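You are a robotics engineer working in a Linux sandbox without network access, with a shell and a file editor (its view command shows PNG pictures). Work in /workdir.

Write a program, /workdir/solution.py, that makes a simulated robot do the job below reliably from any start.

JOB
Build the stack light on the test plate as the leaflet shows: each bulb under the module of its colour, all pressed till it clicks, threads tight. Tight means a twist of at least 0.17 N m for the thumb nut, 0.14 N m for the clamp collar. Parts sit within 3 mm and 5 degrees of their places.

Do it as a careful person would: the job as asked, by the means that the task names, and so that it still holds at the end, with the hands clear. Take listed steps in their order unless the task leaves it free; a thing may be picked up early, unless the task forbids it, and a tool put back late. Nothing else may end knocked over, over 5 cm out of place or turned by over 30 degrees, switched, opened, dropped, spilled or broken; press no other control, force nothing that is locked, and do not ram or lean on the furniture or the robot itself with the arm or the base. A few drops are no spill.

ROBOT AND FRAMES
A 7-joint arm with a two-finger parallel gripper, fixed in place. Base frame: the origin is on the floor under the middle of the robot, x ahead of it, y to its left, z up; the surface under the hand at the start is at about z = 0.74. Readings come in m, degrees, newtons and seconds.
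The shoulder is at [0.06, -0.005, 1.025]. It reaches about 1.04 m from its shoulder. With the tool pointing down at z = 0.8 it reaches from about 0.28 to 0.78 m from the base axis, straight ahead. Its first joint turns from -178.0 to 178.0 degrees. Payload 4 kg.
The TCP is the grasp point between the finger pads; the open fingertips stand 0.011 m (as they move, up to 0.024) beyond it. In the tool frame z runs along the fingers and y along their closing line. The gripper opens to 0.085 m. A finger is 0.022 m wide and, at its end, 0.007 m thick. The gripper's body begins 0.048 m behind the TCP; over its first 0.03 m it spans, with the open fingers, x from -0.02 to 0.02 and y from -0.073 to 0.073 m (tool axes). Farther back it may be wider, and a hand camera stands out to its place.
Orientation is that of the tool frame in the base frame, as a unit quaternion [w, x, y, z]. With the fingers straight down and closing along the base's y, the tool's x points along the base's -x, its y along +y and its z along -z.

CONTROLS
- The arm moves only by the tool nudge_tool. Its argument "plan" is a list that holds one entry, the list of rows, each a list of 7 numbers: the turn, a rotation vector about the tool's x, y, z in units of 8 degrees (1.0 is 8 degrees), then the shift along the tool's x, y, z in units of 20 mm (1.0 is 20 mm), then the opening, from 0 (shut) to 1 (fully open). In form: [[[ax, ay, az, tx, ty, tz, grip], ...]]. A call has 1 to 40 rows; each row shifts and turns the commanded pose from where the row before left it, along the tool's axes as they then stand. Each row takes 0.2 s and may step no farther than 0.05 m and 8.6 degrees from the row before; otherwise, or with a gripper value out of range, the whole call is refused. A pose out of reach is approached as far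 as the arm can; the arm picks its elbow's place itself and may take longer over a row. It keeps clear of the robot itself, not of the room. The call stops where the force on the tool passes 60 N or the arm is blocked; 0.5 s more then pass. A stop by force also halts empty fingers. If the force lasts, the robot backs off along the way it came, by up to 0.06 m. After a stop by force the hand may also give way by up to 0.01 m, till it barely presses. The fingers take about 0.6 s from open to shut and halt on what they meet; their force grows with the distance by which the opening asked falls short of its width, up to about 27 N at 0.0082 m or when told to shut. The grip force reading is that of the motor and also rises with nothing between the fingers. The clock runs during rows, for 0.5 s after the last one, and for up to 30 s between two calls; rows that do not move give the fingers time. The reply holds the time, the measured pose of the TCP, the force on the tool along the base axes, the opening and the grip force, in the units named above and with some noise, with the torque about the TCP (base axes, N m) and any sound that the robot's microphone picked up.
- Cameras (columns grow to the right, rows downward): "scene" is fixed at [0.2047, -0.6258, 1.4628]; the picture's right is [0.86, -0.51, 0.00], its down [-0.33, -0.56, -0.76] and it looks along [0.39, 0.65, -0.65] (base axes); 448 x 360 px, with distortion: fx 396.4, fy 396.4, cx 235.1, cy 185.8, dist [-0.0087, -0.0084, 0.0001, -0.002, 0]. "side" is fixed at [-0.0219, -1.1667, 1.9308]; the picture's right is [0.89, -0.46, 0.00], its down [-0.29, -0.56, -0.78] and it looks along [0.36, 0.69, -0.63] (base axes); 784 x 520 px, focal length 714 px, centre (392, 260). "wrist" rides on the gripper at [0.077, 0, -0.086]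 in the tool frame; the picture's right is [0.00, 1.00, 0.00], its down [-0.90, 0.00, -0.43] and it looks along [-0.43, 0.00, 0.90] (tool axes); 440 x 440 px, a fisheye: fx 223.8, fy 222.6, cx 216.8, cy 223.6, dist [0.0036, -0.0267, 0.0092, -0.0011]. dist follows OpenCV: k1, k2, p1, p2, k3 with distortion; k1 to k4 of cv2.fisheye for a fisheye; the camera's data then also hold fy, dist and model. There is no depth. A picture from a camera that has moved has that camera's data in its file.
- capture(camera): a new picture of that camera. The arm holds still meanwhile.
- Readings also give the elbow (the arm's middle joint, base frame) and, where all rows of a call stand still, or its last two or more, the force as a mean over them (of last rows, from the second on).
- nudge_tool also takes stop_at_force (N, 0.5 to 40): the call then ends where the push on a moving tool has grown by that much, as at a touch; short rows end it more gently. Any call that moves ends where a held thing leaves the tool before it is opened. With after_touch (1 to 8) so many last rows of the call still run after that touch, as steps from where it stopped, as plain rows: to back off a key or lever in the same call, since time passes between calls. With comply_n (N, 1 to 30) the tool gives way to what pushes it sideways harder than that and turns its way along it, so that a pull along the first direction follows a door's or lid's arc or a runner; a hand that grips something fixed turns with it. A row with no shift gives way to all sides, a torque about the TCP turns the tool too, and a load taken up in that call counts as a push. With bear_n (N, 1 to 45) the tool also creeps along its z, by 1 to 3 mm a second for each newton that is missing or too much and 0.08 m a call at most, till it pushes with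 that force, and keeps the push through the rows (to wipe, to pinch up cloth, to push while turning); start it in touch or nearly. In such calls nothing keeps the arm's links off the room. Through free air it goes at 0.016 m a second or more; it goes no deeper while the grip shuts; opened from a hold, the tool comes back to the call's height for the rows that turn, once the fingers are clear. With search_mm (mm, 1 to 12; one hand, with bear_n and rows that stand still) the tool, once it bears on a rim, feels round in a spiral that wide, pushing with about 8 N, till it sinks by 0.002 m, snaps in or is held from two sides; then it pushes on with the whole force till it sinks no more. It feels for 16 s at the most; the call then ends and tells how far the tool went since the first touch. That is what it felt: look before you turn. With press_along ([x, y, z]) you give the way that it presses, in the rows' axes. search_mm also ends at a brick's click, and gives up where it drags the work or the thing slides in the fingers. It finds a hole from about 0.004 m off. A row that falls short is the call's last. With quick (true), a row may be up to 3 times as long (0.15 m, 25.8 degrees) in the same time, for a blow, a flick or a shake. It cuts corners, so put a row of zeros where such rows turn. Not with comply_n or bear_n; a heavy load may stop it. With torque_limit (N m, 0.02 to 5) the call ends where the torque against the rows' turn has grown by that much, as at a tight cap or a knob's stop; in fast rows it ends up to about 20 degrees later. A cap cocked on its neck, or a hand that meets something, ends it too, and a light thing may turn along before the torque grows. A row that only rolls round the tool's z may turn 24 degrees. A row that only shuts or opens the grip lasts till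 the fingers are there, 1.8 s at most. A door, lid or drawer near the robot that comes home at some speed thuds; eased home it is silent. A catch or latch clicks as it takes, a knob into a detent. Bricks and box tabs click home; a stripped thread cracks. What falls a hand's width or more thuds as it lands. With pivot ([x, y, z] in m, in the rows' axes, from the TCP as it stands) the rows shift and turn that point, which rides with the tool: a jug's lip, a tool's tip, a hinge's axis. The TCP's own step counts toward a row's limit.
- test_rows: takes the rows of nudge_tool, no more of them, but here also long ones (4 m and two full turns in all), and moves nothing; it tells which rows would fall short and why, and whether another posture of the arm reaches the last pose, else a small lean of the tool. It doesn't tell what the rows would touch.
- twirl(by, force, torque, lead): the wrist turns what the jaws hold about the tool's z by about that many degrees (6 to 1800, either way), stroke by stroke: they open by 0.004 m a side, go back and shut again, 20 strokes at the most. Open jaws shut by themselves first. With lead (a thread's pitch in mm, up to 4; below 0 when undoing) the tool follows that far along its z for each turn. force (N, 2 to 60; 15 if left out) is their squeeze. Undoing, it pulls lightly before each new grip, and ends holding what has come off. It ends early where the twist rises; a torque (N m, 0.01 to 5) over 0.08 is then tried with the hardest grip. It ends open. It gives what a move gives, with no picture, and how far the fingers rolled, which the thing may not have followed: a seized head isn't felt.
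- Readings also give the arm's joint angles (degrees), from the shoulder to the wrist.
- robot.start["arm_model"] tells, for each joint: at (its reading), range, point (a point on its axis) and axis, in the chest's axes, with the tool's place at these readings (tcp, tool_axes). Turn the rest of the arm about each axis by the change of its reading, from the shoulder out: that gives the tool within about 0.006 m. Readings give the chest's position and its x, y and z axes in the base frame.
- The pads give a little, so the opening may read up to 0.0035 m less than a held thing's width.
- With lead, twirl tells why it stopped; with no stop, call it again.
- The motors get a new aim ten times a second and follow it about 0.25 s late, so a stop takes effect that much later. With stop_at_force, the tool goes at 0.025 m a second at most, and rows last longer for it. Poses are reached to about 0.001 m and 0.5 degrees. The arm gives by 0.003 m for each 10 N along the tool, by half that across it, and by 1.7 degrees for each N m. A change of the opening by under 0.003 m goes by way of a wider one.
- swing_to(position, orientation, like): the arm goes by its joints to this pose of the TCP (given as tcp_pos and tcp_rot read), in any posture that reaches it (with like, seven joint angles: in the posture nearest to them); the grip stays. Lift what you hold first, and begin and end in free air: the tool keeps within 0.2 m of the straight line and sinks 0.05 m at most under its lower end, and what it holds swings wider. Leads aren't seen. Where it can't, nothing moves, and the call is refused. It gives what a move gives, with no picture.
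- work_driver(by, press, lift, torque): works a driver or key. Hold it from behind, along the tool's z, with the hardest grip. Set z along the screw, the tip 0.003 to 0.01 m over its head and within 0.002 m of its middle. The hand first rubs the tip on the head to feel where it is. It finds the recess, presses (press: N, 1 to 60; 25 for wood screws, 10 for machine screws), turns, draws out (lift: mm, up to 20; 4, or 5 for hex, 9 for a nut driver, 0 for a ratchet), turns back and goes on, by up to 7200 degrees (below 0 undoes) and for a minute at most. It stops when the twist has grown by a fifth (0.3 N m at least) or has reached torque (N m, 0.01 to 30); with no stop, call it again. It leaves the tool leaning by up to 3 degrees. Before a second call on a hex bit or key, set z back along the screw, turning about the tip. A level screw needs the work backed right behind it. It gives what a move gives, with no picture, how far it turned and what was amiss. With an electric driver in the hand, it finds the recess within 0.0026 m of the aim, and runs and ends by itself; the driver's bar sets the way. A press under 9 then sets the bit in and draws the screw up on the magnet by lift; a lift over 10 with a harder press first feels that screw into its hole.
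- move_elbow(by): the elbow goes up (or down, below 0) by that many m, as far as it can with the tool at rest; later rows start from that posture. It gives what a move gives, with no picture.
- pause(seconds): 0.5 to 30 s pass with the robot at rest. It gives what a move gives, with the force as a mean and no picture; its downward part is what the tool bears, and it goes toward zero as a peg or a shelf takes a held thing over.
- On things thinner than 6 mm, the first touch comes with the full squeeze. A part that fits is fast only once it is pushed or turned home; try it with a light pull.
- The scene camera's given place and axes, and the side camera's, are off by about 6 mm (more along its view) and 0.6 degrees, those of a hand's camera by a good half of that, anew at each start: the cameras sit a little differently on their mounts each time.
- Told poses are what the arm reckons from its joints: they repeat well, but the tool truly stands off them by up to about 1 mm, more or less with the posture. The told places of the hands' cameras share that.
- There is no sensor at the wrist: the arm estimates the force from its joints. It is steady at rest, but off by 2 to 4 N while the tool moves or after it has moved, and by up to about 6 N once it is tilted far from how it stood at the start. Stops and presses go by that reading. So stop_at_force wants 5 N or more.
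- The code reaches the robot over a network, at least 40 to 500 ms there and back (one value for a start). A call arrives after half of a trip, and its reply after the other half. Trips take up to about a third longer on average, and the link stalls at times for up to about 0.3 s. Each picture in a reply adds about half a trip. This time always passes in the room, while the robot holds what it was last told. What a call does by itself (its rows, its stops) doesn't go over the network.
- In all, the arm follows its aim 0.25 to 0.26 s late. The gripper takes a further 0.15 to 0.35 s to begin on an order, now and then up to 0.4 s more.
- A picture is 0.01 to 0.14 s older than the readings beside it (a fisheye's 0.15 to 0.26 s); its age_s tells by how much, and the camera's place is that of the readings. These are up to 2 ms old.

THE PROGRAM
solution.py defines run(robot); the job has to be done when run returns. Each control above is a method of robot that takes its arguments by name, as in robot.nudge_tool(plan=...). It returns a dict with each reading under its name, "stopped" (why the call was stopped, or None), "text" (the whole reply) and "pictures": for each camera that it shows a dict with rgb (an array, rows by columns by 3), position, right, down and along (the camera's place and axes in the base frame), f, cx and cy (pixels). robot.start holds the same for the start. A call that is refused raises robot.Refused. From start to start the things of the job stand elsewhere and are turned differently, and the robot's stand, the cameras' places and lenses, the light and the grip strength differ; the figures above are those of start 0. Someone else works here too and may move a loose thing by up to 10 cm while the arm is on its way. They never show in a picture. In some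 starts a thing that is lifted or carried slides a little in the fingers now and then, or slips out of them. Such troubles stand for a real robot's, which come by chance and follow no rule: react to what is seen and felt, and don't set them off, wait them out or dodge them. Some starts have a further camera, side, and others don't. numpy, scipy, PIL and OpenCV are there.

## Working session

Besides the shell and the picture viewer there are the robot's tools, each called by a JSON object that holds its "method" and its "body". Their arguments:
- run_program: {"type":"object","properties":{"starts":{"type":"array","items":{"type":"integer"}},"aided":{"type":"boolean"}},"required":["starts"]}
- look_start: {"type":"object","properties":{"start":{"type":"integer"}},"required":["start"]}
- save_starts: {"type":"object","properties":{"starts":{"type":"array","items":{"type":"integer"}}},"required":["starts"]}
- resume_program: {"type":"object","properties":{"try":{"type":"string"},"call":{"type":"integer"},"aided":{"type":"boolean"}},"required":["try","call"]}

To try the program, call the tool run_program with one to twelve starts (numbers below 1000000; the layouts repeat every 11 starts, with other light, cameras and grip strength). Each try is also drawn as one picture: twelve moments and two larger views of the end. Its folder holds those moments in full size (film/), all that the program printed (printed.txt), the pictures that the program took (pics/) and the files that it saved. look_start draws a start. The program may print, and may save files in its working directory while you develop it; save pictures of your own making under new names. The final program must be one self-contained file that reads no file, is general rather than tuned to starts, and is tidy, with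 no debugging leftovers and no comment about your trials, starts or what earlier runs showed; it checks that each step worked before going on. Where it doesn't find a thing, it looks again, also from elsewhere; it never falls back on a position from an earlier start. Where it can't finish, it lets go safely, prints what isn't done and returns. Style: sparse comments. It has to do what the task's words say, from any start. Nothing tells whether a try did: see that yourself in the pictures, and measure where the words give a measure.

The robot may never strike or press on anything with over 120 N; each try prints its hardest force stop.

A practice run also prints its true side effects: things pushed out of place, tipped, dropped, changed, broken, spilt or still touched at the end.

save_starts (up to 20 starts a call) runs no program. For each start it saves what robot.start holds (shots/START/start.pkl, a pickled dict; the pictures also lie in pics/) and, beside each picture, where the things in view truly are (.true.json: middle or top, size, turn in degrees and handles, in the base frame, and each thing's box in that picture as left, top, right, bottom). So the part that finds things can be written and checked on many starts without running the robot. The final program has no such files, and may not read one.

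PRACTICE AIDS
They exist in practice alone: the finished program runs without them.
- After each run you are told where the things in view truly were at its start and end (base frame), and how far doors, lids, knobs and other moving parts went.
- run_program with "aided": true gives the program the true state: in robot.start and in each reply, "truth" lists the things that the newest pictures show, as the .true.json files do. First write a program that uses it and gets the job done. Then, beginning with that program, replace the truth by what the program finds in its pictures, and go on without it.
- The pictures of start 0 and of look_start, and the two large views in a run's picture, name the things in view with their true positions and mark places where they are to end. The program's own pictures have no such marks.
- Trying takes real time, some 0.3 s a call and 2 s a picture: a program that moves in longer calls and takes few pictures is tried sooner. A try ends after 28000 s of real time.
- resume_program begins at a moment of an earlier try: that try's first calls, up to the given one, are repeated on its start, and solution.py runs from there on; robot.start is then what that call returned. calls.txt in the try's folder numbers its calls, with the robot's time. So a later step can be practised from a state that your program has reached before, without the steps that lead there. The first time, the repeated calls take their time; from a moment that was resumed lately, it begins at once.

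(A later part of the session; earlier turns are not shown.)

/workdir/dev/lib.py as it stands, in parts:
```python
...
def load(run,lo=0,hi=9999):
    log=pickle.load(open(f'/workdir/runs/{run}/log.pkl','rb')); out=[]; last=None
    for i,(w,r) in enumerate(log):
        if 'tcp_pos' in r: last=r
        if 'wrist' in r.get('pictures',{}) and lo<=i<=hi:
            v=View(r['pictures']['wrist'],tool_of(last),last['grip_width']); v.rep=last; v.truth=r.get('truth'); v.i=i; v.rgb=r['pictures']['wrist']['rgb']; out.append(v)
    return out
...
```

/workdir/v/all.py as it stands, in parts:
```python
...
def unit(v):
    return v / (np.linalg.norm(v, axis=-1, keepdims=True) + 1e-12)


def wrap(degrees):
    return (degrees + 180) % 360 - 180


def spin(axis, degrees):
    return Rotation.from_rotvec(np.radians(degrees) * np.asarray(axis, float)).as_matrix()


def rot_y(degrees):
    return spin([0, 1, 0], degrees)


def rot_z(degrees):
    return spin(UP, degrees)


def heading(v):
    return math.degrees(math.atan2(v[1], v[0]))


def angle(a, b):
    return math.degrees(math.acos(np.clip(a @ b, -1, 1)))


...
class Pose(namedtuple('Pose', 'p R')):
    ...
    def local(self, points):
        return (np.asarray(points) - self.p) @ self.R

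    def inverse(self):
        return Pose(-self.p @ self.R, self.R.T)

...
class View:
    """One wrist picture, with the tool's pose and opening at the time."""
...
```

```bash
cd /workdir && cat dev/e3.py dev/e4.py dev/eh.py; ls runs; ls runs/004_start0 runs/005_start0; cat runs/005_start0/printed.txt | cut -c1-420 | tail -60
```

```text
TZ = 0.74
def tip(w): return 0.0105 + math.sqrt(0.05715**2 - (0.0376 - (0.085 - w) / 2)**2) - 0.043
def fine(a, p, R):
    a.go(p, R, hold=3)
    for _ in range(2):
        if np.linalg.norm(a.p - p) < 0.00025: break
        a.go(p, R, hold=3)
def find(a, name, near):
    T = [t for t in a.shot()['truth'] if t['name'] == name]
    t = min(T, key=lambda t: np.linalg.norm(np.array(t['centre'][:2]) - near[:2]))
    print('TRUTH', t)
    return np.array(t['centre'][:2]) + [-0.0005, 0.0013], t
def travel(a, xy, R, z):
    if a.p[2] < z - 0.002: a.go([a.p[0], a.p[1], z])
    a.go([xy[0], xy[1], max(z, a.p[2])], R)
def pick(a, name, near, dia, ztip, yaw, zs=0.87):
    near = np.array(near)
    a.g = min(1, (dia + 0.025) / 0.085)
    travel(a, near, pose(yaw), zs)
    xy, t = find(a, name, near)
    z = TZ + ztip + tip(dia)
    a.go([*xy, z + 0.04], pose(yaw), hold=2); a.shot()
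    fine(a, np.array([*xy, z]), pose(yaw))
    a.still(1, g=0); a.still(2); a.shot()
    a.go([*xy, z + 0.04], pose(yaw), hold=2); a.shot()
    return z - TZ, t
def release(a, dia, up=0.04):
    a.still(1, g=min(1, (dia + 0.016) / 0.085)); a.still(2)
    a.go(a.p + [0, 0, up], hold=2); print('TRUTH', [(t['name'], t['centre'], t['yaw'], t['tilt']) for t in a.shot()['truth'] if np.hypot(t['centre'][0]-.558, t['centre'][1]-.07) < .07])

def run(robot):
    a = Arm(robot)
    a.home()
    C = np.array([0.5575, 0.0714])
    h, t = pick(a, 'tower foot', [0.705, -0.152], 0.027, 0.011, 92)
    travel(a, C, pose(0), 0.84)
    fine(a, np.array([*C, TZ + 0.008 + h + 0.022]), pose(0)); a.shot()
    a.go([*C, TZ + 0.008 + h - 0.003], pose(0), step=0.004, stop_at_force=6); a.shot()
    a.still(5, bear_n=8, search_mm=4); a.shot()
    release(a, 0.027)
    for near, sg in (([0.408, -0.264], -1), ([0.676, -0.063], 1)):
        h, t = pick(a, 'thumb nut', near, 0.024, 0.004, 0 if sg < 0 else 90)
        S = C + [0, sg * 0.055]
        travel(a, S, pose(90), 0.84)
        fine(a, np.array([*S, TZ + 0.030 + h]), pose(90)); a.shot()
        a.go([*S, TZ + 0.012 + h], pose(90), step=0.004, stop_at_force=6); a.shot()
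        a.still(5, bear_n=8, search_mm=3); a.shot()
        for i in range(4):
            r = a.call('twirl', by=1800, lead=1.0, torque=0.25)
            a.shot()
            if 'twist' in r['text'] or 'tight' in r['text']: break
        release(a, 0.024)
    a.save()
def place(a, C, zb, h, yaw, depth):
    travel(a, C, pose(yaw), zb + h + 0.03)
    fine(a, np.array([*C, zb + h + 0.008]), pose(yaw)); a.shot()
    a.go([*C, zb + h - depth], pose(yaw), step=0.003, stop_at_force=6)
    print('BOTTOM', round((a.p[2] - h - TZ) * 1000, 1)); a.shot()
def push(a, h, forces):
    for f in forces:
        r = a.still(4, bear_n=f)
        print('BOTTOM', f, round((a.p[2] - h - TZ) * 1000, 1))
        if 'click' in r['text']: break
    a.shot()
def run(robot):
    a = Arm(robot)
    C = np.array([0.5575, 0.0708])
    a.go([0.55, 0.05, 0.9], pose(0))
    h, t = pick(a, 'tower pole', [0.598, -0.28], 0.018, 0.044, 0, 0.9); h -= 0.004
    place(a, C, TZ + 0.040, h, 0, 0.034)
    push(a, h, [8, 15, 25])
    release(a, 0.018, 0.06)
    ztop = [t for t in a.rep['truth'] if t['name'] == 'tower pole'][0]['foot_top_z'][1]
    h, t = pick(a, 'clamp collar', [0.361, -0.119], 0.038, 0.003, 0, 0.9)
    place(a, C, ztop, h, 0, 0.065)
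    for i in range(4):
        r = a.call('twirl', by=1800, lead=1.5, torque=0.2)
        print('BOTTOM', round((a.p[2] - h - TZ) * 1000, 1)); a.shot()
        if 'twist' in r['text']: break
    release(a, 0.038, 0.08)
    h, t = pick(a, 'terminal housing', [0.41, 0.116], 0.05, 0.014, 0, 0.9)
    place(a, C, ztop, h, 0, 0.02)
    push(a, h, [8, 14, 20, 26, 32, 40])
    release(a, 0.05, 0.06)
    h, t = pick(a, 'led bulb', [0.486, 0.068], 0.015, 0.015, 0, 0.93)
    ztop = ztop + 0.042 - 0.014
    place(a, C, ztop, h, 0, 0.015)
    push(a, h, [6, 10, 14, 20, 26])
    release(a, 0.015, 0.06)
    h, t = pick(a, 'light module', [0.521, 0.225], 0.05, 0.014, 0, 0.95)
    place(a, C, ztop + 0.022, h, 0, 0.035)
    push(a, h, [8, 14, 20, 26, 32, 40])
    release(a, 0.05, 0.06)
    a.save()

TZ = 0.74
def tip(w): return 0.0105 + math.sqrt(0.05715**2 - (0.0376 - (0.085 - w) / 2)**2) - 0.043
def fine(a, p, R):
    a.go(p, R, hold=3)
    for _ in range(2):
        if np.linalg.norm((a.p - p)[:2]) < 0.0006: break
        a.go(p, R, hold=3)
def find(a, name, near):
    T = [t for t in a.shot()['truth'] if t['name'] == name]
    t = min(T, key=lambda t: np.linalg.norm(np.array(t['centre'][:2]) - near[:2]))
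    print('TRUTH', t)
    return np.array(t['centre'][:2]) + [-0.0005, 0.0013], t
def travel(a, xy, R, z):
    if a.p[2] < z - 0.002: a.go([a.p[0], a.p[1], z])
    a.go([xy[0], xy[1], max(z, a.p[2])], R)
def pick(a, name, near, dia, ztip, yaw, zs=0.87):
    near = np.array(near)
    a.g = min(1, (dia + 0.025) / 0.085)
    travel(a, near, pose(yaw), zs)
    xy, t = find(a, name, near)
    z = TZ + ztip + tip(dia)
    a.go([*xy, z + 0.04], pose(yaw), hold=2); a.shot()
    fine(a, np.array([*xy, z]), pose(yaw))
    a.still(1, g=0); a.still(2); a.shot()
    a.go([*xy, z + 0.04], pose(yaw), hold=2); a.shot()
    return z - TZ, t
def release(a, dia, up=0.04):
    a.still(1, g=min(1, (dia + 0.016) / 0.085)); a.still(2)
    a.go(a.p + [0, 0, up], hold=2); print('TRUTH', [(t['name'], t['centre'], t['yaw'], t['tilt']) for t in a.shot()['truth'] if np.hypot(t['centre'][0]-.558, t['centre'][1]-.07) < .07])

002_start0
003_start0
004_start0
005_start0
006_start1
006_start2
006_start3
006_start4
007_start0
007_start10
007_start12
007_start5
007_start6
007_start7
007_start8
007_start9
runs/004_start0:
calls.txt
film
film.png
log.pkl
pics
printed.txt
solution.py

runs/005_start0:
calls.txt
film
film.png
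log.pkl
pics
printed.txt
solution.py
     err mm [ 0.8 -0.6  0. ] deg [-0.34  0.11 -0.23]
-- 117 capture {'camera': 'wrist'} | real 489 | stopped None
-- 118 go [0.5205 0.2263 0.775 ] {} | real 490 | stopped None
     time_s: 967.7 | tcp_pos: [0.5204, 0.2268, 0.7751] | tcp_rot: [-0.001, 1.0, -0.002, 0.002] | force: [-0.4, -0.9, -1.3] | mean force: [-0.21, -0.98, -1.5] | moment: [0.21, -0.24, -0.04] | grip_width: 0.0755 | gripper_force: 0.0 | joint angles: [27.4, 45.7, 2.2, 92.3, -2.3, 41.8, -24.4]
     err mm [-0.1  0.5  0.1] deg [ 0.11 -0.23 -0.23]
-- 119 still 1 g=0 {} | real 492 | stopped None
     time_s: 969.4 | tcp_pos: [0.5207, 0.2267, 0.7753] | tcp_rot: [-0.002, 1.0, -0.002, 0.002] | force: [-0.8, -1.4, 1.2] | mean force: [-0.64, -1.22, 0.21] | moment: [0.26, -0.18, 0.01] | grip_width: 0.0496 | gripper_force: 26.5 | joint angles: [27.2, 45.7, 2.1, 92.3, -2.4, 41.8, -24.3]
-- 120 still 2 g=0 {} | real 494 | stopped None
     time_s: 970.5 | tcp_pos: [0.5207, 0.2268, 0.7753] | tcp_rot: [-0.002, 1.0, -0.002, 0.002] | force: [-0.7, -1.4, 1.1] | mean force: [-0.74, -1.36, 1.16] | moment: [0.27, -0.19, 0.0] | grip_width: 0.0496 | gripper_force: 26.7 | joint angles: [27.2, 45.7, 2.1, 92.3, -2.4, 41.8, -24.3]
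-- 121 capture {'camera': 'wrist'} | real 495 | stopped None
-- 122 go [0.5205 0.2263 0.815 ] {} | real 498 | stopped None
     time_s: 972.0 | tcp_pos: [0.5199, 0.2263, 0.8149] | tcp_rot: [-0.001, 1.0, 0.003, 0.0] | force: [0.7, -1.4, -1.0] | mean force: [0.37, -1.31, 0.05] | moment: [0.26, -0.09, 0.08] | grip_width: 0.0496 | gripper_force: 27.4 | joint angles: [27.3, 41.9, 2.1, 90.8, -2.0, 47.3, -24.1]
     err mm [-0.6  0.  -0.1] deg [ 0.11 -0.    0.34]
-- 123 capture {'camera': 'wrist'} | real 500 | stopped None
-- 124 go [0.5199 0.2263 0.943 ] {} | real 503 | stopped None
     time_s: 973.7 | tcp_pos: [0.52, 0.2259, 0.9434] | tcp_rot: [-0.001, 1.0, 0.003, 0.0] | force: [-0.7, -0.4, -1.4] | moment: [0.15, -0.32, 0.04] | grip_width: 0.0496 | gripper_force: 26.8 | joint angles: [27.4, 32.3, 2.4, 81.7, -1.4, 66.0, -24.5]
     err mm [ 0.1 -0.4  0.4] deg [0. 0. 0.]
-- 125 go [0.5575 0.0708 0.9434] {} | real 505 | stopped None
     time_s: 975.2 | tcp_pos: [0.5566, 0.0708, 0.943] | tcp_rot: [0.0, 1.0, -0.002, 0.002] | force: [-0.5, 0.1, -1.3] | moment: [-0.01, -0.04, -0.02] | grip_width: 0.0496 | gripper_force: 26.9 | joint angles: [10.2, 30.8, 3.6, 84.3, -2.1, 64.8, -6.4]
     err mm [-0.9  0.  -0.4] deg [-0.   -0.23 -0.23]
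-- 126 go [0.5575 0.0708 0.921 ] {} | real 507 | stopped None
     time_s: 976.7 | tcp_pos: [0.5576, 0.0715, 0.9208] | tcp_rot: [0.001, 1.0, -0.002, 0.0] | force: [0.5, 0.4, -1.5] | mean force: [0.43, 0.45, -1.85] | moment: [0.18, -0.1, -0.12] | grip_width: 0.0496 | gripper_force: 26.9 | joint angles: [10.4, 32.5, 3.6, 85.9, -2.1, 61.7, -6.6]
     err mm [ 0.1  0.7 -0.2] deg [-0.11  0.   -0.23]
-- 127 go [0.5575 0.0708 0.921 ] {} | real 508 | stopped None
     time_s: 978.1 | tcp_pos: [0.5572, 0.0709, 0.9208] | tcp_rot: [0.001, 1.0, 0.003, 0.0] | force: [0.1, 0.4, -1.9] | mean force: [0.04, 0.41, -1.69] | moment: [0.09, -0.18, -0.14] | grip_width: 0.0496 | gripper_force: 26.5 | joint angles: [10.2, 32.4, 3.5, 86.1, -2.0, 61.6, -6.0]
     err mm [-0.3  0.1 -0.2] deg [-0.11  0.    0.34]
-- 128 capture {'camera': 'wrist'} | real 510 | stopped None
-- 129 go [0.5575 0.0708 0.878 ] {'stop_at_force': 6} | real 516 | stopped stopped in row 15: the force on the tool changed by as much as was asked; the commanded pose now lies on the row's line, as far along as the tool got
     time_s: 982.0 | tcp_pos: [0.5578, 0.072, 0.8855] | tcp_rot: [-0.002, 1.0, 0.002, 0.001] | force: [0.2, 0.6, -3.2] | moment: [0.15, -0.24, -0.01] | grip_width: 0.0496 | gripper_force: 26.9 | joint angles: [9.9, 34.9, 3.2, 88.9, -2.4, 56.2, -5.8] | heard: snap | stopped in row 15: the force on the tool changed by as much as was asked; the commanded pose now lies on the row's line, as far along as the tool got
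     err mm [0.3 1.2 7.5] deg [ 0.23 -0.11  0.23]
BOTTOM 110.5
-- 130 capture {'camera': 'wrist'} | real 518 | stopped None
-- 131 still 4 g=0 {'bear_n': 8} | real 522 | stopped None
     time_s: 983.7 | tcp_pos: [0.5581, 0.0718, 0.8854] | tcp_rot: [-0.002, 1.0, 0.002, 0.002] | force: [-3.1, 1.8, 8.7] | mean force: [-2.31, 1.59, 7.28] | moment: [0.04, -0.18, 0.01] | grip_width: 0.0496 | gripper_force: 26.8 | joint angles: [9.9, 34.9, 3.2, 88.9, -2.4, 56.0, -5.8]
BOTTOM 8 110.4
-- 132 still 4 g=0 {'bear_n': 14} | real 524 | stopped None
     time_s: 985.1 | tcp_pos: [0.5582, 0.0717, 0.8853] | tcp_rot: [-0.001, 1.0, 0.001, 0.003] | force: [-4.7, 1.6, 13.8] | mean force: [-4.35, 1.59, 12.77] | moment: [0.0, -0.15, 0.0] | grip_width: 0.0496 | gripper_force: 26.8 | joint angles: [10.0, 34.9, 3.2, 89.0, -2.3, 55.9, -5.9]
BOTTOM 14 110.3
-- 133 still 4 g=0 {'bear_n': 20} | real 528 | stopped None
     time_s: 986.6 | tcp_pos: [0.559, 0.0714, 0.8818] | tcp_rot: [-0.001, 1.0, -0.003, 0.002] | force: [-3.7, 1.7, 15.8] | mean force: [-4.4, 1.71, 15.57] | moment: [-0.06, -0.15, -0.04] | grip_width: 0.0492 | gripper_force: 26.8 | joint angles: [10.1, 35.3, 3.4, 89.0, -2.4, 55.6, -6.3]
BOTTOM 20 106.8
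-- 134 still 4 g=0 {'bear_n': 26} | real 533 | stopped None
     time_s: 988.1 | tcp_pos: [0.5598, 0.0715, 0.8701] | tcp_rot: [-0.001, 1.0, -0.003, 0.003] | force: [-0.7, 1.8, 14.3] | mean force: [-1.78, 2.21, 14.85] | moment: [-0.01, -0.17, -0.09] | grip_width: 0.0492 | gripper_force: 26.5 | joint angles: [10.0, 36.2, 3.3, 89.8, -2.5, 53.8, -6.2]
BOTTOM 26 95.1
-- 135 still 4 g=0 {'bear_n': 32} | real 536 | stopped None
     time_s: 989.6 | tcp_pos: [0.5601, 0.0715, 0.8696] | tcp_rot: [-0.001, 1.0, -0.003, 0.005] | force: [-6.5, 1.2, 31.5] | mean force: [-5.29, 1.24, 27.88] | moment: [-0.1, -0.04, -0.05] | grip_width: 0.0492 | gripper_force: 25.6 | joint angles: [10.0, 36.3, 3.3, 89.9, -2.4, 53.5, -6.2]
BOTTOM 32 94.6
-- 136 still 4 g=0 {'bear_n': 40} | real 540 | stopped None
     time_s: 991.1 | tcp_pos: [0.5605, 0.0716, 0.8689] | tcp_rot: [-0.001, 1.0, -0.003, 0.006] | force: [-8.8, 0.6, 39.6] | mean force: [-8.69, 0.79, 37.9] | moment: [-0.08, 0.07, -0.03] | grip_width: 0.0492 | gripper_force: 25.9 | joint angles: [10.0, 36.3, 3.3, 89.9, -2.5, 53.2, -6.2]
BOTTOM 40 93.9
-- 137 capture {'camera': 'wrist'} | real 542 | stopped None
-- 138 still 1 g=0.7764705882352941 {} | real 547 | stopped None
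     time_s: 994.0 | tcp_pos: [0.5603, 0.0711, 0.8707] | tcp_rot: [-0.002, 1.0, -0.003, 0.006] | force: [0.4, 0.6, -0.8] | mean force: [0.16, 0.7, -0.69] | moment: [-0.04, -0.15, -0.02] | grip_width: 0.0662 | gripper_force: 0.1 | joint angles: [9.9, 36.0, 3.2, 90.0, -2.5, 53.4, -6.1] | heard: pop
-- 139 still 2 g=0.7764705882352941 {} | real 548 | stopped None
     time_s: 995.0 | tcp_pos: [0.5603, 0.0712, 0.8707] | tcp_rot: [-0.002, 1.0, -0.003, 0.006] | force: [0.2, 0.5, -0.7] | mean force: [0.25, 0.61, -0.71] | moment: [-0.04, -0.19, -0.01] | grip_width: 0.0662 | gripper_force: 0.1 | joint angles: [9.9, 36.0, 3.2, 90.0, -2.5, 53.4, -6.1]
-- 140 go [0.5603 0.0712 0.9307] {} | real 549 | stopped None
     time_s: 996.5 | tcp_pos: [0.5585, 0.0709, 0.9049] | tcp_rot: [0.0, 1.0, -0.002, 0.0] | force: [-0.4, 0.1, -1.5] | mean force: [-0.5, 0.01, -1.01] | moment: [0.12, -0.34, -0.04] | grip_width: 0.0662 | gripper_force: 0.0 | joint angles: [10.0, 33.7, 3.4, 87.1, -2.2, 59.4, -6.4]
     err mm [ -1.8  -0.3 -25.8] deg [-0.23  0.69  0.11]
-- 141 capture {'camera': 'wrist'} | real 550 | stopped None
TRUTH [('tower foot', [0.558, 0.071, 0.764], 90.0, 0), ('thumb nut', [0.558, 0.016, 0.761], 134.0, 0), ('thumb nut', [0.558, 0.124, 0.761], -2.0, 0), ('tower pole', [0.558, 0.071, 0.791], -90.0, 0), ('clamp collar', [0.558, 0.071, 0.782], 35.0, 0), ('terminal housing', [0.558, 0.071, 0.835], -143.0, 0), ('led bulb', [0.558, 0.071, 0.862], 6.0, 0), ('light module', [0.558, 0.071, 0.872], -82.0, 0)]
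```

```bash
cd /workdir && python3 - <<'E'
import pickle,numpy as np
np.set_printoptions(suppress=True,linewidth=200,precision=4)
for run in ('004_start0','005_start0'):
    log=pickle.load(open(f'runs/{run}/log.pkl','rb'))
    print(run)
    for i,(w,r) in enumerate(log):
        if 'tcp_pos' in r and ('twirl' in w or 'stop_at' in w or 'bear' in w or 'pause' in w):
            print(i,w[:70],'t',r['time_s'],r['tcp_pos'],r['force'],'w',r['grip_width'],r.get('heard'),r.get('fingers rolled'),r.get('strokes'),(r['stopped'] or '')[:60], r['joint angles'][6])
print({k:v for k,v in log[0][1].items() if k not in('pictures','text','truth')})
E
```

```text
004_start0
20 go [0.5575 0.0714 0.78  ] {'stop_at_force': 6} t 34.2 [0.5574, 0.0712, 0.7836] [0.4, -1.2, -1.7] w 0.0281 None None None stopped in row 7: the force on the tool changed by as much a -2.8
22 still 5 g=0 {'bear_n': 8, 'search_mm': 4} t 51.8 [0.5587, 0.0716, 0.7811] [-2.2, 0.8, 6.8] w 0.0281 None None None  -3.3
47 go [0.5575 0.0164 0.7802] {'stop_at_force': 6} t 83.9 [0.5575, 0.0161, 0.7882] [0.2, -0.6, 0.3] w 0.0237 None None None stopped in row 5: the force on the tool changed by as much a 75.3
49 still 5 g=0 {'bear_n': 8, 'search_mm': 3} t 101.4 [0.5578, 0.0177, 0.7843] [-4.1, 3.2, 5.6] w 0.0233 None None None  71.6
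51 twirl {'by': 1800, 'lead': 1.0, 'torque': 0.25} t 165.3 [0.5571, 0.0167, 0.7802] [-0.1, -0.8, -1.1] w 0.0352 None 1010.0 6  -165.7
53 twirl {'by': 1800, 'lead': 1.0, 'torque': 0.25} t 236.1 [0.5579, 0.0161, 0.7785] [-0.3, 0.0, -1.1] w 0.0352 None 900.0 6  -165.2
55 twirl {'by': 1800, 'lead': 1.0, 'torque': 0.25} t 317.5 [0.558, 0.0164, 0.7777] [-0.1, -0.2, -0.7] w 0.0352 None 535.0 9  -24.4
57 twirl {'by': 1800, 'lead': 1.0, 'torque': 0.25} t 372.6 [0.5573, 0.0161, 0.7786] [-0.8, -0.3, -1.2] w 0.0352 None 240.0 7 the twist at the wrist rose to the torque asked for 62.6
82 go [0.5575 0.1264 0.7802] {'stop_at_force': 6} t 402.0 [0.5572, 0.1262, 0.7876] [0.2, -0.7, -0.4] w 0.0233 None None None stopped in row 5: the force on the tool changed by as much a 56.6
84 still 5 g=0 {'bear_n': 8, 'search_mm': 3} t 409.3 [0.557, 0.1264, 0.7868] [0.1, -0.7, -0.8] w 0.0233 None None None stopped in row 5: it sank and bears again, or is held from t 56.2
86 twirl {'by': 1800, 'lead': 1.0, 'torque': 0.25} t 473.1 [0.5569, 0.1245, 0.7843] [0.0, -0.5, -0.5] w 0.0355 None 1000.0 6  -167.5
88 twirl {'by': 1800, 'lead': 1.0, 'torque': 0.25} t 544.6 [0.5576, 0.1247, 0.7817] [-1.3, -0.6, -1.2] w 0.0355 None 900.0 6  -168.1
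90 twirl {'by': 1800, 'lead': 1.0, 'torque': 0.25} t 593.6 [0.5575, 0.1256, 0.782] [-0.7, -0.2, -0.8] w 0.0355 None 298.0 5 the twist at the wrist rose to the torque asked for -78.4
005_start0
18 go [0.5575 0.0708 0.8105] {'stop_at_force': 6} t 624.7 [0.5569, 0.0715, 0.8187] [-0.6, -0.1, -1.0] w 0.0181 snap None None stopped in row 15: the force on the tool changed by as much  -5.4
20 still 4 g=0 {'bear_n': 8} t 626.4 [0.557, 0.0714, 0.8187] [-4.9, -0.3, 8.3] w 0.0181 None None None  -5.3
21 still 4 g=0 {'bear_n': 15} t 627.9 [0.5571, 0.0714, 0.8183] [-6.6, -0.9, 15.0] w 0.0181 None None None  -5.3
22 still 4 g=0 {'bear_n': 25} t 629.4 [0.5591, 0.0714, 0.8097] [-4.1, 0.3, 16.0] w 0.0181 None None None  -5.1
43 go [0.5575 0.0708 0.7889] {'stop_at_force': 6} t 654.1 [0.5582, 0.0709, 0.8288] [0.1, -0.8, 0.3] w 0.0366 None None None stopped in row 14: the force on the tool changed by as much  -6.1
45 twirl {'by': 1800, 'lead': 1.5, 'torque': 0.2} t 719.2 [0.5581, 0.0714, 0.828] [-0.1, -1.0, -1.6] w 0.0555 None 920.0 6  -172.8
47 twirl {'by': 1800, 'lead': 1.5, 'torque': 0.2} t 780.1 [0.5574, 0.0716, 0.8271] [0.7, -0.6, -1.0] w 0.0562 None 710.0 5  -164.7
49 twirl {'by': 1800, 'lead': 1.5, 'torque': 0.2} t 827.0 [0.5584, 0.0717, 0.8244] [0.2, -0.4, -0.2] w 0.0178 None 360.0 3 the grip shut on nothing -16.3
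51 twirl {'by': 1800, 'lead': 1.5, 'torque': 0.2} t 888.7 [0.5579, 0.0715, 0.8243] [-0.3, -0.1, -1.6] w 0.0266 None 440.0 7  -81.0
73 go [0.5575 0.0708 0.843 ] {'stop_at_force': 6} t 916.6 [0.5585, 0.0714, 0.849] [2.2, 1.8, -2.5] w 0.0496 snap None None stopped in row 10: the force on the tool changed by as much  -5.0
75 still 4 g=0 {'bear_n': 8} t 918.3 [0.5586, 0.0714, 0.849] [-0.8, 1.3, 8.1] w 0.0496 None None None  -4.9
76 still 4 g=0 {'bear_n': 14} t 919.8 [0.5587, 0.0714, 0.8489] [-2.2, 1.1, 13.3] w 0.0496 None None None  -5.0
77 still 4 g=0 {'bear_n': 20} t 921.2 [0.5589, 0.0714, 0.8486] [-3.9, 0.1, 18.7] w 0.0496 None None None  -5.2
78 still 4 g=0 {'bear_n': 26} t 922.7 [0.5586, 0.0715, 0.8485] [-6.3, -0.4, 25.6] w 0.0496 None None None  -5.2
79 still 4 g=0 {'bear_n': 32} t 924.2 [0.5588, 0.0715, 0.848] [-8.3, -0.6, 31.9] w 0.0496 None None None  -5.3
80 still 4 g=0 {'bear_n': 40} t 925.6 [0.5592, 0.0713, 0.8472] [-10.6, -1.0, 39.7] w 0.0496 None None None  -5.2
101 go [0.5575 0.0708 0.8806] {'stop_at_force': 6} t 947.9 [0.5579, 0.0712, 0.887] [0.6, -0.3, -1.2] w 0.0148 snap None None stopped in row 8: the force on the tool changed by as much a -5.5
103 still 4 g=0 {'bear_n': 6} t 949.6 [0.5581, 0.0712, 0.887] [-0.9, 0.5, 5.9] w 0.0148 None None None  -5.4
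104 still 4 g=0 {'bear_n': 10} t 951.1 [0.5583, 0.0713, 0.887] [-1.9, 0.3, 8.6] w 0.0148 None None None  -5.4
105 still 4 g=0 {'bear_n': 14} t 952.6 [0.5584, 0.0714, 0.887] [-3.6, 0.2, 13.9] w 0.0148 None None None  -5.4
106 still 4 g=0 {'bear_n': 20} t 954.1 [0.5591, 0.0714, 0.8838] [-3.3, -0.9, 17.3] w 0.0148 None None None  -5.5
107 still 4 g=0 {'bear_n': 26} t 955.5 [0.5598, 0.0715, 0.8827] [-6.6, -1.5, 26.5] w 0.0148 None None None  -5.5
129 go [0.5575 0.0708 0.878 ] {'stop_at_force': 6} t 982.0 [0.5578, 0.072, 0.8855] [0.2, 0.6, -3.2] w 0.0496 snap None None stopped in row 15: the force on the tool changed by as much  -5.8
131 still 4 g=0 {'bear_n': 8} t 983.7 [0.5581, 0.0718, 0.8854] [-3.1, 1.8, 8.7] w 0.0496 None None None  -5.8
132 still 4 g=0 {'bear_n': 14} t 985.1 [0.5582, 0.0717, 0.8853] [-4.7, 1.6, 13.8] w 0.0496 None None None  -5.9
133 still 4 g=0 {'bear_n': 20} t 986.6 [0.559, 0.0714, 0.8818] [-3.7, 1.7, 15.8] w 0.0492 None None None  -6.3
134 still 4 g=0 {'bear_n': 26} t 988.1 [0.5598, 0.0715, 0.8701] [-0.7, 1.8, 14.3] w 0.0492 None None None  -6.2
135 still 4 g=0 {'bear_n': 32} t 989.6 [0.5601, 0.0715, 0.8696] [-6.5, 1.2, 31.5] w 0.0492 None None None  -6.2
136 still 4 g=0 {'bear_n': 40} t 991.1 [0.5605, 0.0716, 0.8689] [-8.8, 0.6, 39.6] w 0.0492 None None None  -6.2
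{'stopped': None, 'time_s': 597.4, 'tcp_pos': [0.5569, 0.1258, 0.8219], 'tcp_rot': [0.005, 0.754, -0.657, 0.008], 'force': [-0.5, 0.3, -1.0], 'mean force': [-0.53, 0.1, -0.63], 'moment': [0.06, -0.27, 0.05], 'grip_width': 0.0407, 'gripper_force': 0.1, 'joint angles': [29.9, 42.9, 25.0, 91.1, -20.5, 50.5, -79.8], 'elbow': [0.3131, 0.138, 1.3309], "joints allow a turn about the tool's z of": [120.0, -320.0], 'chest position': [-0.0001, -0.0001, 1.0248], 'chest axes': [[1.0, 0.0, 0.0], [0.0, 1.0, 0.0], [0.0, 0.0, 1.0]], 'arm_model': {'at': [-0.16, 32.23, -39.18, 81.03, 20.45, 73.96, 139.7], 'range': [[-175.0, 175.0], [-126.0, 126.0], [-175.0, 175.0], [2.0, 145.0], [-175.0, 175.0], [-117.0, 117.0], [-175.0, 175.0]], 'point': [[0.06, 0.0, -0.1284], [0.06, -0.0054, 0.0], [0.1722, -0.0121, 0.178], [0.281, -0.0074, 0.3581], [0.4303, 0.1271, 0.3026], [0.5078, 0.1932, 0.2733], [0.5075, 0.1934, 0.1058]], 'axis': [[0.0, 0.0, 1.0], [0.0028, 1.0, 0.0], [-0.5334, 0.0015, -0.8459], [-0.5322, 0.7767, 0.3369], [-0.7327, -0.6219, 0.2765], [-0.6469, 0.7626, 0.0013], [0.001, -0.0008, 1.0]], 'slides': [False, False, False, False, False, False, False], 'tcp': [0.5074, 0.1935, -0.0362], 'tool_axes': [[-1.0, -0.0001, 0.001], [-0.0001, 1.0, 0.0008], [-0.001, 0.0008, -1.0]]}}
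```

```bash
cd /workdir && cat dev/t5b.py dev/t8.py dev/t5.py; cat runs/005_start0/calls.txt | head -8; ls shots/0/pics shots/0
```

```text
exec(open('dev/lib.py').read())
import re
res={}; ims=[]
for run in RUNS:
    mount,names,poses=pickle.load(open(f'v/cal_{run}.pkl','rb'))
    V={v.i:v for v in load(run,28)}
    L=[re.match(r'(.*) (look|down|shut|lift|carry|back) t=.* (\d+)$',l) for l in open(f'runs/{run}/printed.txt')]
    L=[(m[1],m[2],int(m[3])) for m in L if m]
    for k,(nm,tag,i) in enumerate(L):
        if tag!='look' or k+5>=len(L) or L[k+5][1]!='back': continue
        W=[V[L[k+j][2]] for j in range(6)]
        for v in W: v.adjust(mount); v.mask_hand()
        j=min(range(1,len(names)),key=lambda j:np.linalg.norm(poses[j].p[:2]-W[1].tool.p[:2])); n=names[j]; sh=SHAPES[n]
        if not n.endswith(nm.split()[-1]): continue
        F=SLIDE if sh.round else SLIDE_AND_TURN
        pa,sa=align(W[:1],sh,poses[j],F); pb,sb=align(W[1:2],sh,pa,F)
        # tool pose from the camera
        M=W[1].tool.inverse()@W[1].told
        tool=[v.told@M.inverse() for v in W]
        h=tool[1].inverse()@pb; row=[*((pa.p-pb.p)@tool[1].R*1000)[:2]]; sups=[sa,sb]
        for v,t in zip(W[2:],tool[2:]):
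            fr=np.zeros((2,6)); fr[:2,:3]=t.R.T[:2]
            p,s=align([v],sh,t@h,fr,stiffness=.3); q=t.inverse()@p
            d=(q(UP*sh.height/2)-h(UP*sh.height/2))*1000; row+=[*d,np.degrees(q.axis[0]-h.axis[0])]; sups.append(s)
            if v is W[4] and len(sys.argv)>1 and sys.argv[1] in n: ims.append(crop(v,sh,p,330,f'{run} {v.i} {s:.2f}'))
        res.setdefault(n.split()[-1],[]).append(row+sups)
for k,a in res.items():
    a=np.array(a); print(k,len(a),'look-down mean',a[:,:2].mean(0).round(2),'sd',a[:,:2].std(0).round(2),'support min',a[:,-6:].min(0).round(2))
    h=a[:,2:18].reshape(len(a),4,4)
    print('   shut: mean',h[:,0].mean(0).round(2),'sd',h[:,0].std(0).round(2),' later-shut: mean',(h[:,1:]-h[:,:1]).mean((0,1)).round(2),'sd',(h[:,1:]-h[:,:1]).std((0,1)).round(2),'max',abs(h[:,1:]-h[:,:1]).max((0,1)).round(2))
if ims: tile(ims,5)
import pickle,re,numpy as np
np.set_printoptions(suppress=True,precision=2,linewidth=200)
for run in ['007_start0','007_start6','007_start8','007_start9']:
    log=pickle.load(open(f'runs/{run}/log.pkl','rb')); E=[]; prev=None
    for i,(w,r) in enumerate(log):
        if i<27 or 'tcp_pos' not in r: continue
        p=np.array(r['tcp_pos'])
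        m=re.match(r'go \[(.*?)\]',w)
        t=np.array(m[1].split(),float) if m else prev
        if t is not None and prev is not None: E.append((*(p-t)*1000,bool(r['stopped']),*(t-prev)*1000))
        prev=p
    E=np.array(E); ok=E[:,3]==0
    e=np.where(ok[:,None],E[:,:3],0)
    print(run,'sd',e.std(0),'lag1',[round(np.corrcoef(e[1:,k],e[:-1,k])[0,1],2) for k in range(3)],'cumsum sd',e.cumsum(0).std(0),'corr dir',[round(np.corrcoef(e[:,k],np.sign(E[:,4+k].round()))[0,1],2) for k in range(3)])
    if run.endswith('0'): print(np.c_[E[:26],e.cumsum(0)[:26]])
exec(open('dev/lib.py').read())
import re
res={}; ims=[]
for run in RUNS:
    mount,names,poses=pickle.load(open(f'v/cal_{run}.pkl','rb'))
    V={v.i:v for v in load(run,28)}
    L=[re.match(r'(.*) (look|down|shut|lift|carry|back) t=.* (\d+)$',l) for l in open(f'runs/{run}/printed.txt')]
    L=[(m[1],m[2],int(m[3])) for m in L if m]
    for k,(nm,tag,i) in enumerate(L):
        if tag!='look' or k+5>=len(L) or L[k+5][1]!='back': continue
        W=[V[L[k+j][2]] for j in range(6)]
        for v in W: v.adjust(mount); v.mask_hand()
        j=min(range(1,len(names)),key=lambda j:np.linalg.norm(poses[j].p[:2]-W[1].tool.p[:2])); n=names[j]; sh=SHAPES[n]
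        if not n.endswith(nm.split()[-1]): continue
        F=SLIDE if sh.round else SLIDE_AND_TURN
        pa,sa=align(W[:1],sh,poses[j],F); pb,sb=align(W[1:2],sh,pa,F)
        # tool pose from the camera
        M=W[1].tool.inverse()@W[1].told
        tool=[v.told@M.inverse() for v in W]
        h=tool[1].inverse()@pb; row=[*((pa.p-pb.p)@tool[1].R*1000)[:2]]; sups=[sa,sb]
        for v,t in zip(W[2:],tool[2:]):
            fr=np.zeros((4,6)); fr[:3,:3]=t.R.T; fr[3,3:]=t.R[:,1]
            p,s=align([v],sh,t@h,fr,stiffness=.3); q=t.inverse()@p
            d=(q(UP*sh.height/2)-h(UP*sh.height/2))*1000; row+=[*d,np.degrees(q.axis[0]-h.axis[0])]; sups.append(s)
            if v is W[4] and len(sys.argv)>1 and sys.argv[1] in n: ims.append(crop(v,sh,p,330,f'{run} {v.i} {s:.2f}'))
        res.setdefault(n.split()[-1],[]).append(row+sups)
for k,a in res.items():
    a=np.array(a); print(k,len(a),'look-down mean',a[:,:2].mean(0).round(2),'sd',a[:,:2].std(0).round(2),'support min',a[:,-6:].min(0).round(2))
    h=a[:,2:18].reshape(len(a),4,4)
    print('   shut: mean',h[:,0].mean(0).round(2),'sd',h[:,0].std(0).round(2),' later-shut: mean',(h[:,1:]-h[:,:1]).mean((0,1)).round(2),'sd',(h[:,1:]-h[:,:1]).std((0,1)).round(2),'max',abs(h[:,1:]-h[:,:1]).max((0,1)).round(2))
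if ims: tile(ims,5)
1 7.8 s swing_to
2 11.2 s nudge_tool
3 11.3 s capture
4 13.8 s nudge_tool
5 13.9 s capture
6 15.6 s nudge_tool
7 17.1 s nudge_tool
8 18.5 s nudge_tool
shots/0:
pics
start.pkl

shots/0/pics:
000_scene.json
000_scene.png
000_scene.true.json
000_side.json
000_side.png
000_side.true.json
000_wrist.json
000_wrist.png
000_wrist.true.json
```

```bash
cd /workdir && grep -l -E "LOST|MOVED" runs/00[67]*/printed.txt; for f in $(grep -l -E "LOST" runs/00[67]*/printed.txt); do echo $f; grep -B7 -A16 LOST $f | cut -c1-220; done; for f in $(grep -l -E "MOVED" runs/00[67]*/printed.txt); do echo $f; grep -B2 MOVED $f | cut -c1-200; done
```

```text
runs/006_start3/printed.txt
runs/006_start4/printed.txt
runs/006_start4/printed.txt
clamp collar lift t=106 w=0.0374 None None (array([-0.6, -0.6, 19.4]), 1, 111.0) 87
clamp collar carry t=109 w=0.0374 None None (array([-1.4, -0.8, 19.2]), 1, 111.0) 89
clamp collar back t=111 w=0.0374 None None (array([-1. , -1.1, 19.3]), 0, 111.0) 91
tower foot look t=120 w=0.0476 None None (array([-0.4,  0.4, 51.8]), 0, -96.0) 98
tower foot down t=121 w=0.0476 None None (array([-0.5,  0.2, 19.2]), 0, -96.0) 100
tower foot shut t=123 w=0.0280 None None (array([-0.7, -0.9, 19.4]), 0, -96.0) 102
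tower foot lift t=124 w=0.0000 None None (array([  6.4,  -0.7, 134. ]), 0, -86.0) 104
LOST time_s: 124.4
tcp_pos: [0.3775, 0.0494, 0.89]
tcp_rot: [-0.002, 0.999, -0.052, 0.0]
force: [0.7, -0.2, 0.4]
moment: [0.16, 0.07, -0.27]
grip_width: 0.0
gripper_force: 22.6
joint angles: [13.5, 14.8, 6.1, 122.8, -2.6, 42.5, -11.7]
elbow: [0.166, 0.0201, 1.431]
joints allow a turn about the tool's z of: [240.0, -270.0]
chest position: [0.0001, -0.0, 1.0247]
chest axes: [[1.0, 0.0, 0.0], [0.0, 1.0, 0.0], [0.0, 0.0, 1.0]]
tower foot lost t=127 w=0.0000 None None (array([  6.5,  -0.7, 133.8]), 0, -86.0) 106
real 160.88308572769165
runs/006_start3/printed.txt
clamp collar back t=155 w=0.0372 None None (array([ 0.6, -0.9, 18.6]), 1, -13.0) 91
terminal housing look t=168 w=0.0704 None None (array([-46.5, -28.6,  54.8]), 0, -145.0) 98
MOVED
```

```bash
cd /workdir && df -h . | tail -1 && python3 - <<'E'
import pickle,glob,numpy as np
for f in sorted(glob.glob('shots/*/start.pkl')):
    s=pickle.load(open(f,'rb')); print(f,s['chest position'],s['arm_model']['point'][1],s['tcp_pos'],s['joint angles'],list(s['pictures']), s['grip_width'])
p=s['pictures']['wrist']; print({k:v for k,v in p.items() if k!='rgb'})
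E
cat > src/d_arm.py <<'E'


# ---------------------------------------------------------------- the arm

SHOULDER = np.array([0.06, 0.0, 1.025])
UPPER_ARM, FOREARM, HAND = 0.4208, 0.3143, 0.3095
WIDE = 0.085
CAMERA = np.array([0.077, 0.0, -0.086])


class Setback(Exception):
    """A step did not work; another attempt may."""


def bearing(point):
    return heading(point - SHOULDER)


def tool_axes(yaw, tilt=0.0):
    """Fingers down with the camera toward the yaw; the tilt swings the fingertips that way."""
    return rot_z(yaw) @ rot_y(-tilt) @ np.diag([1.0, -1.0, -1.0])


def attitude(tool):
    """The tool's lean, as a rotation vector, and its yaw, counted so that the wrist does not wind up."""
    lean = unit(np.cross(-UP, tool.axis)) * angle(-UP, tool.axis)
    yaw = heading(spin(lean, -1) @ tool.R[:, 0])
    return lean, bearing(tool.p) + wrap(yaw - bearing(tool.p))


def between(a, b, shares):
    (lean_a, yaw_a), (lean_b, yaw_b) = attitude(a), attitude(b)
    return [Pose(a.p + (b.p - a.p) * s, spin(lean_a + (lean_b - lean_a) * s, 1) @ tool_axes(yaw_a + (yaw_b - yaw_a) * s))
            for s in shares]


def path(a, b, step):
    (lean_a, yaw_a), (lean_b, yaw_b) = attitude(a), attitude(b)
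    turn = abs(yaw_b - yaw_a) + np.linalg.norm(lean_b - lean_a)
    count = max(1, math.ceil(np.linalg.norm(b.p - a.p) / step), math.ceil(turn / 8))
    return between(a, b, np.arange(1, count + 1) / count)


def reachable(tool, slack=0.0):
    """Whether the arm gets there with its elbow up and its wrist off its limits."""
    wrist = tool.p - HAND * tool.axis - SHOULDER
    far = np.linalg.norm(wrist)
    if not 0.27 < far < 0.715 + slack:
        return False
    out = wrist / far
    along = (far ** 2 + UPPER_ARM ** 2 - FOREARM ** 2) / (2 * far)
    forearm = unit(wrist - out * along - unit(UP - out * out[2]) * math.sqrt(UPPER_ARM ** 2 - along ** 2))
    unrolled = unit(forearm - tool.axis * (forearm @ tool.axis))
    return 10 < angle(forearm, tool.axis) < 110 and angle(unrolled, tool.R[:, 0]) < 155


class Arm:
    def __init__(self, robot):
        self.robot, self.sounds = robot, ''
        self.read(robot.start)
        self.opening = min(self.width, WIDE)
        self.from_camera = View(robot.start['pictures']['wrist'], self.tool, self.width).told.inverse() @ self.tool

    def read(self, reply):
        w, *xyz = reply['tcp_rot']
        self.tool = Pose(np.array(reply['tcp_pos'], float), Rotation.from_quat([*xyz, w]).as_matrix())
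        self.width, self.joints = reply['grip_width'], reply['joint angles']
        self.sounds += f" {reply.get('heard') or ''}"
        return reply['stopped'] or ''

    def call(self, name, **arguments):
        """Gives the reason why the call was stopped, if it was."""
        try:
            return self.read(getattr(self.robot, name)(**arguments))
        except self.robot.Refused as why:
            raise Setback(f'{name} was refused: {why}')

    def nudge(self, steps, **options):
        rows = [[*map(float, step), float(self.opening / WIDE)] for step in steps]
        for first in range(0, len(rows), 40):
            if stopped := self.call('nudge_tool', plan=[rows[first:first + 40]], **options):
                return stopped
        return ''

    def move(self, *goals, step=0.04, **options):
        steps, here = [], self.tool
        for goal in goals:
            for there in path(here, goal, step):
                turn = Rotation.from_matrix(here.R.T @ there.R).as_rotvec(degrees=True)
                steps.append([*turn / 8, *here.local(there.p) / 0.02])
                here = there
            steps.append(np.zeros(6))
        return self.nudge(steps + [np.zeros(6)], **options)

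    def feel(self, goal, force=6, step=0.005):
        """Moves slowly and tells whether something was touched."""
        return bool(self.move(goal, step=step, stop_at_force=force))

    def grip(self, opening):
        self.opening = opening
        self.nudge(np.zeros((2, 6)))

    def roll_to(self, joint):
        turn = self.joints[6] - joint
        count = 1 + int(abs(turn) / 20)
        self.nudge([[0, 0, turn / count / 8, 0, 0, 0]] * count + [np.zeros(6)])

    def swing(self, tool):
        x, y, z, w = Rotation.from_matrix(tool.R).as_quat().tolist()
        return self.call('swing_to', position=tool.p.tolist(), orientation=[w, x, y, z], like=[0, 15, 0, 85, 0, 65, 0])

    def lift_elbow(self):
        if abs(self.joints[2]) > 25:
            self.call('move_elbow', by=0.3)

    def look(self):
        view = View(self.robot.capture(camera='wrist')['pictures']['wrist'], self.tool, self.width)
        self.tool = view.tool = view.told @ self.from_camera
        return view
E
```

```text
/dev/vda        252G  2.1G   80G   3% /
shots/0/start.pkl [-0.0001, -0.0001, 1.0248] [0.06, -0.0054, 0.0] [0.5072, 0.1937, 0.9886] [-0.2, 32.2, -39.2, 81.0, 20.4, 74.0, 139.7] ['scene', 'wrist', 'side'] 0.0851
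shots/1/start.pkl [-0.0, -0.0, 1.0247] [0.0565, -0.0041, 0.0] [0.3599, -0.2865, 1.0887] [-41.0, 13.9, 4.0, 82.4, -1.1, 83.6, -135.1] ['scene', 'wrist', 'side'] 0.0852
shots/10/start.pkl [-0.0, 0.0002, 1.0248] [0.0594, -0.0053, 0.0] [0.4817, 0.1638, 0.9854] [-6.7, 28.8, -42.9, 88.4, 20.1, 70.9, 140.8] ['scene', 'wrist', 'side'] 0.0853
shots/2/start.pkl [-0.0001, 0.0002, 1.0249] [0.0596, -0.0054, 0.0] [0.4251, 0.1762, 1.0107] [-4.5, 20.0, -41.1, 94.3, 13.8, 70.8, 140.7] ['scene', 'wrist', 'side'] 0.085
shots/3/start.pkl [-0.0001, -0.0001, 1.0248] [0.0559, -0.0035, 0.0] [0.2839, -0.443, 1.0034] [-50.0, 28.0, 21.7, 78.9, -10.4, 75.0, -108.0] ['scene', 'wrist', 'side'] 0.0852
shots/4/start.pkl [0.0001, -0.0, 1.0247] [0.0614, -0.0052, 0.0] [0.4364, 0.2398, 0.9909] [15.1, 23.7, -25.0, 89.5, 10.4, 69.1, 137.9] ['scene', 'wrist', 'side'] 0.0851
shots/5/start.pkl [-0.0001, -0.0003, 1.0248] [0.0608, -0.0053, 0.0] [0.5012, -0.149, 1.0577] [9.0, 24.7, 44.0, 78.6, -17.1, 83.2, -145.7] ['scene', 'wrist', 'side'] 0.0851
shots/6/start.pkl [0.0, -0.0003, 1.0249] [0.0646, 0.0028, 0.0] [0.4584, -0.0419, 1.0838] [121.6, -43.4, 78.6, 87.1, 43.0, 99.8, 141.9] ['scene', 'wrist', 'side'] 0.0851
shots/7/start.pkl [-0.0002, -0.0, 1.0248] [0.059, -0.0053, 0.0] [0.5242, 0.1435, 0.9848] [-10.5, 34.5, -47.2, 81.7, 25.6, 74.8, 141.8] ['scene', 'wrist', 'side'] 0.0853
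shots/8/start.pkl [0.0001, -0.0001, 1.0247] [0.0564, -0.004, 0.0] [0.3587, -0.2878, 1.0704] [-42.0, 14.3, 3.0, 85.3, -0.9, 80.4, -135.0] ['scene', 'wrist', 'side'] 0.085
shots/9/start.pkl [0.0, -0.0001, 1.0249] [0.0604, -0.0054, 0.0] [0.4133, 0.2012, 1.0066] [4.3, 19.0, -33.9, 94.7, 11.2, 69.7, 139.3] ['scene', 'wrist', 'side'] 0.0852
{'position': array([0.3372, 0.2014, 1.093 ]), 'right': array([-0.0021,  1.    ,  0.0013]), 'down': array([0.9034, 0.0013, 0.4286]), 'along': array([ 0.4286,  0.0021, -0.9034]), 'f': 223.8, 'cx': 216.8, 'cy': 223.6, 'fy': 222.6, 'dist': array([ 0.0036, -0.0267,  0.0092, -0.0011]), 'model': 'fisheye', 'age_s': 0.22}
```

```bash
cd /workdir && ls -la src && tail -20 src/d_arm.py
```

```text
total 56
drwxr-xr-x 2 agent agent  4096 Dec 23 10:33 .
drwxr-xr-x 9 agent agent  4096 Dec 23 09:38 ..
-rw-r--r-- 1 agent agent 12244 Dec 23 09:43 a_shapes.py
-rw-r--r-- 1 agent agent 10209 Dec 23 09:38 b_view.py
-rw-r--r-- 1 agent agent 10929 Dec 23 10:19 c_world.py
-rw-r--r-- 1 agent agent  4670 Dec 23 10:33 d_arm.py
-rw-r--r-- 1 agent agent    29 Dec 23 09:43 z_dbg.py
        self.opening = opening
        self.nudge(np.zeros((2, 6)))

    def roll_to(self, joint):
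        turn = self.joints[6] - joint
        count = 1 + int(abs(turn) / 20)
        self.nudge([[0, 0, turn / count / 8, 0, 0, 0]] * count + [np.zeros(6)])

    def swing(self, tool):
        x, y, z, w = Rotation.from_matrix(tool.R).as_quat().tolist()
        return self.call('swing_to', position=tool.p.tolist(), orientation=[w, x, y, z], like=[0, 15, 0, 85, 0, 65, 0])

    def lift_elbow(self):
        if abs(self.joints[2]) > 25:
            self.call('move_elbow', by=0.3)

    def look(self):
        view = View(self.robot.capture(camera='wrist')['pictures']['wrist'], self.tool, self.width)
        self.tool = view.tool = view.told @ self.from_camera
        return view
```

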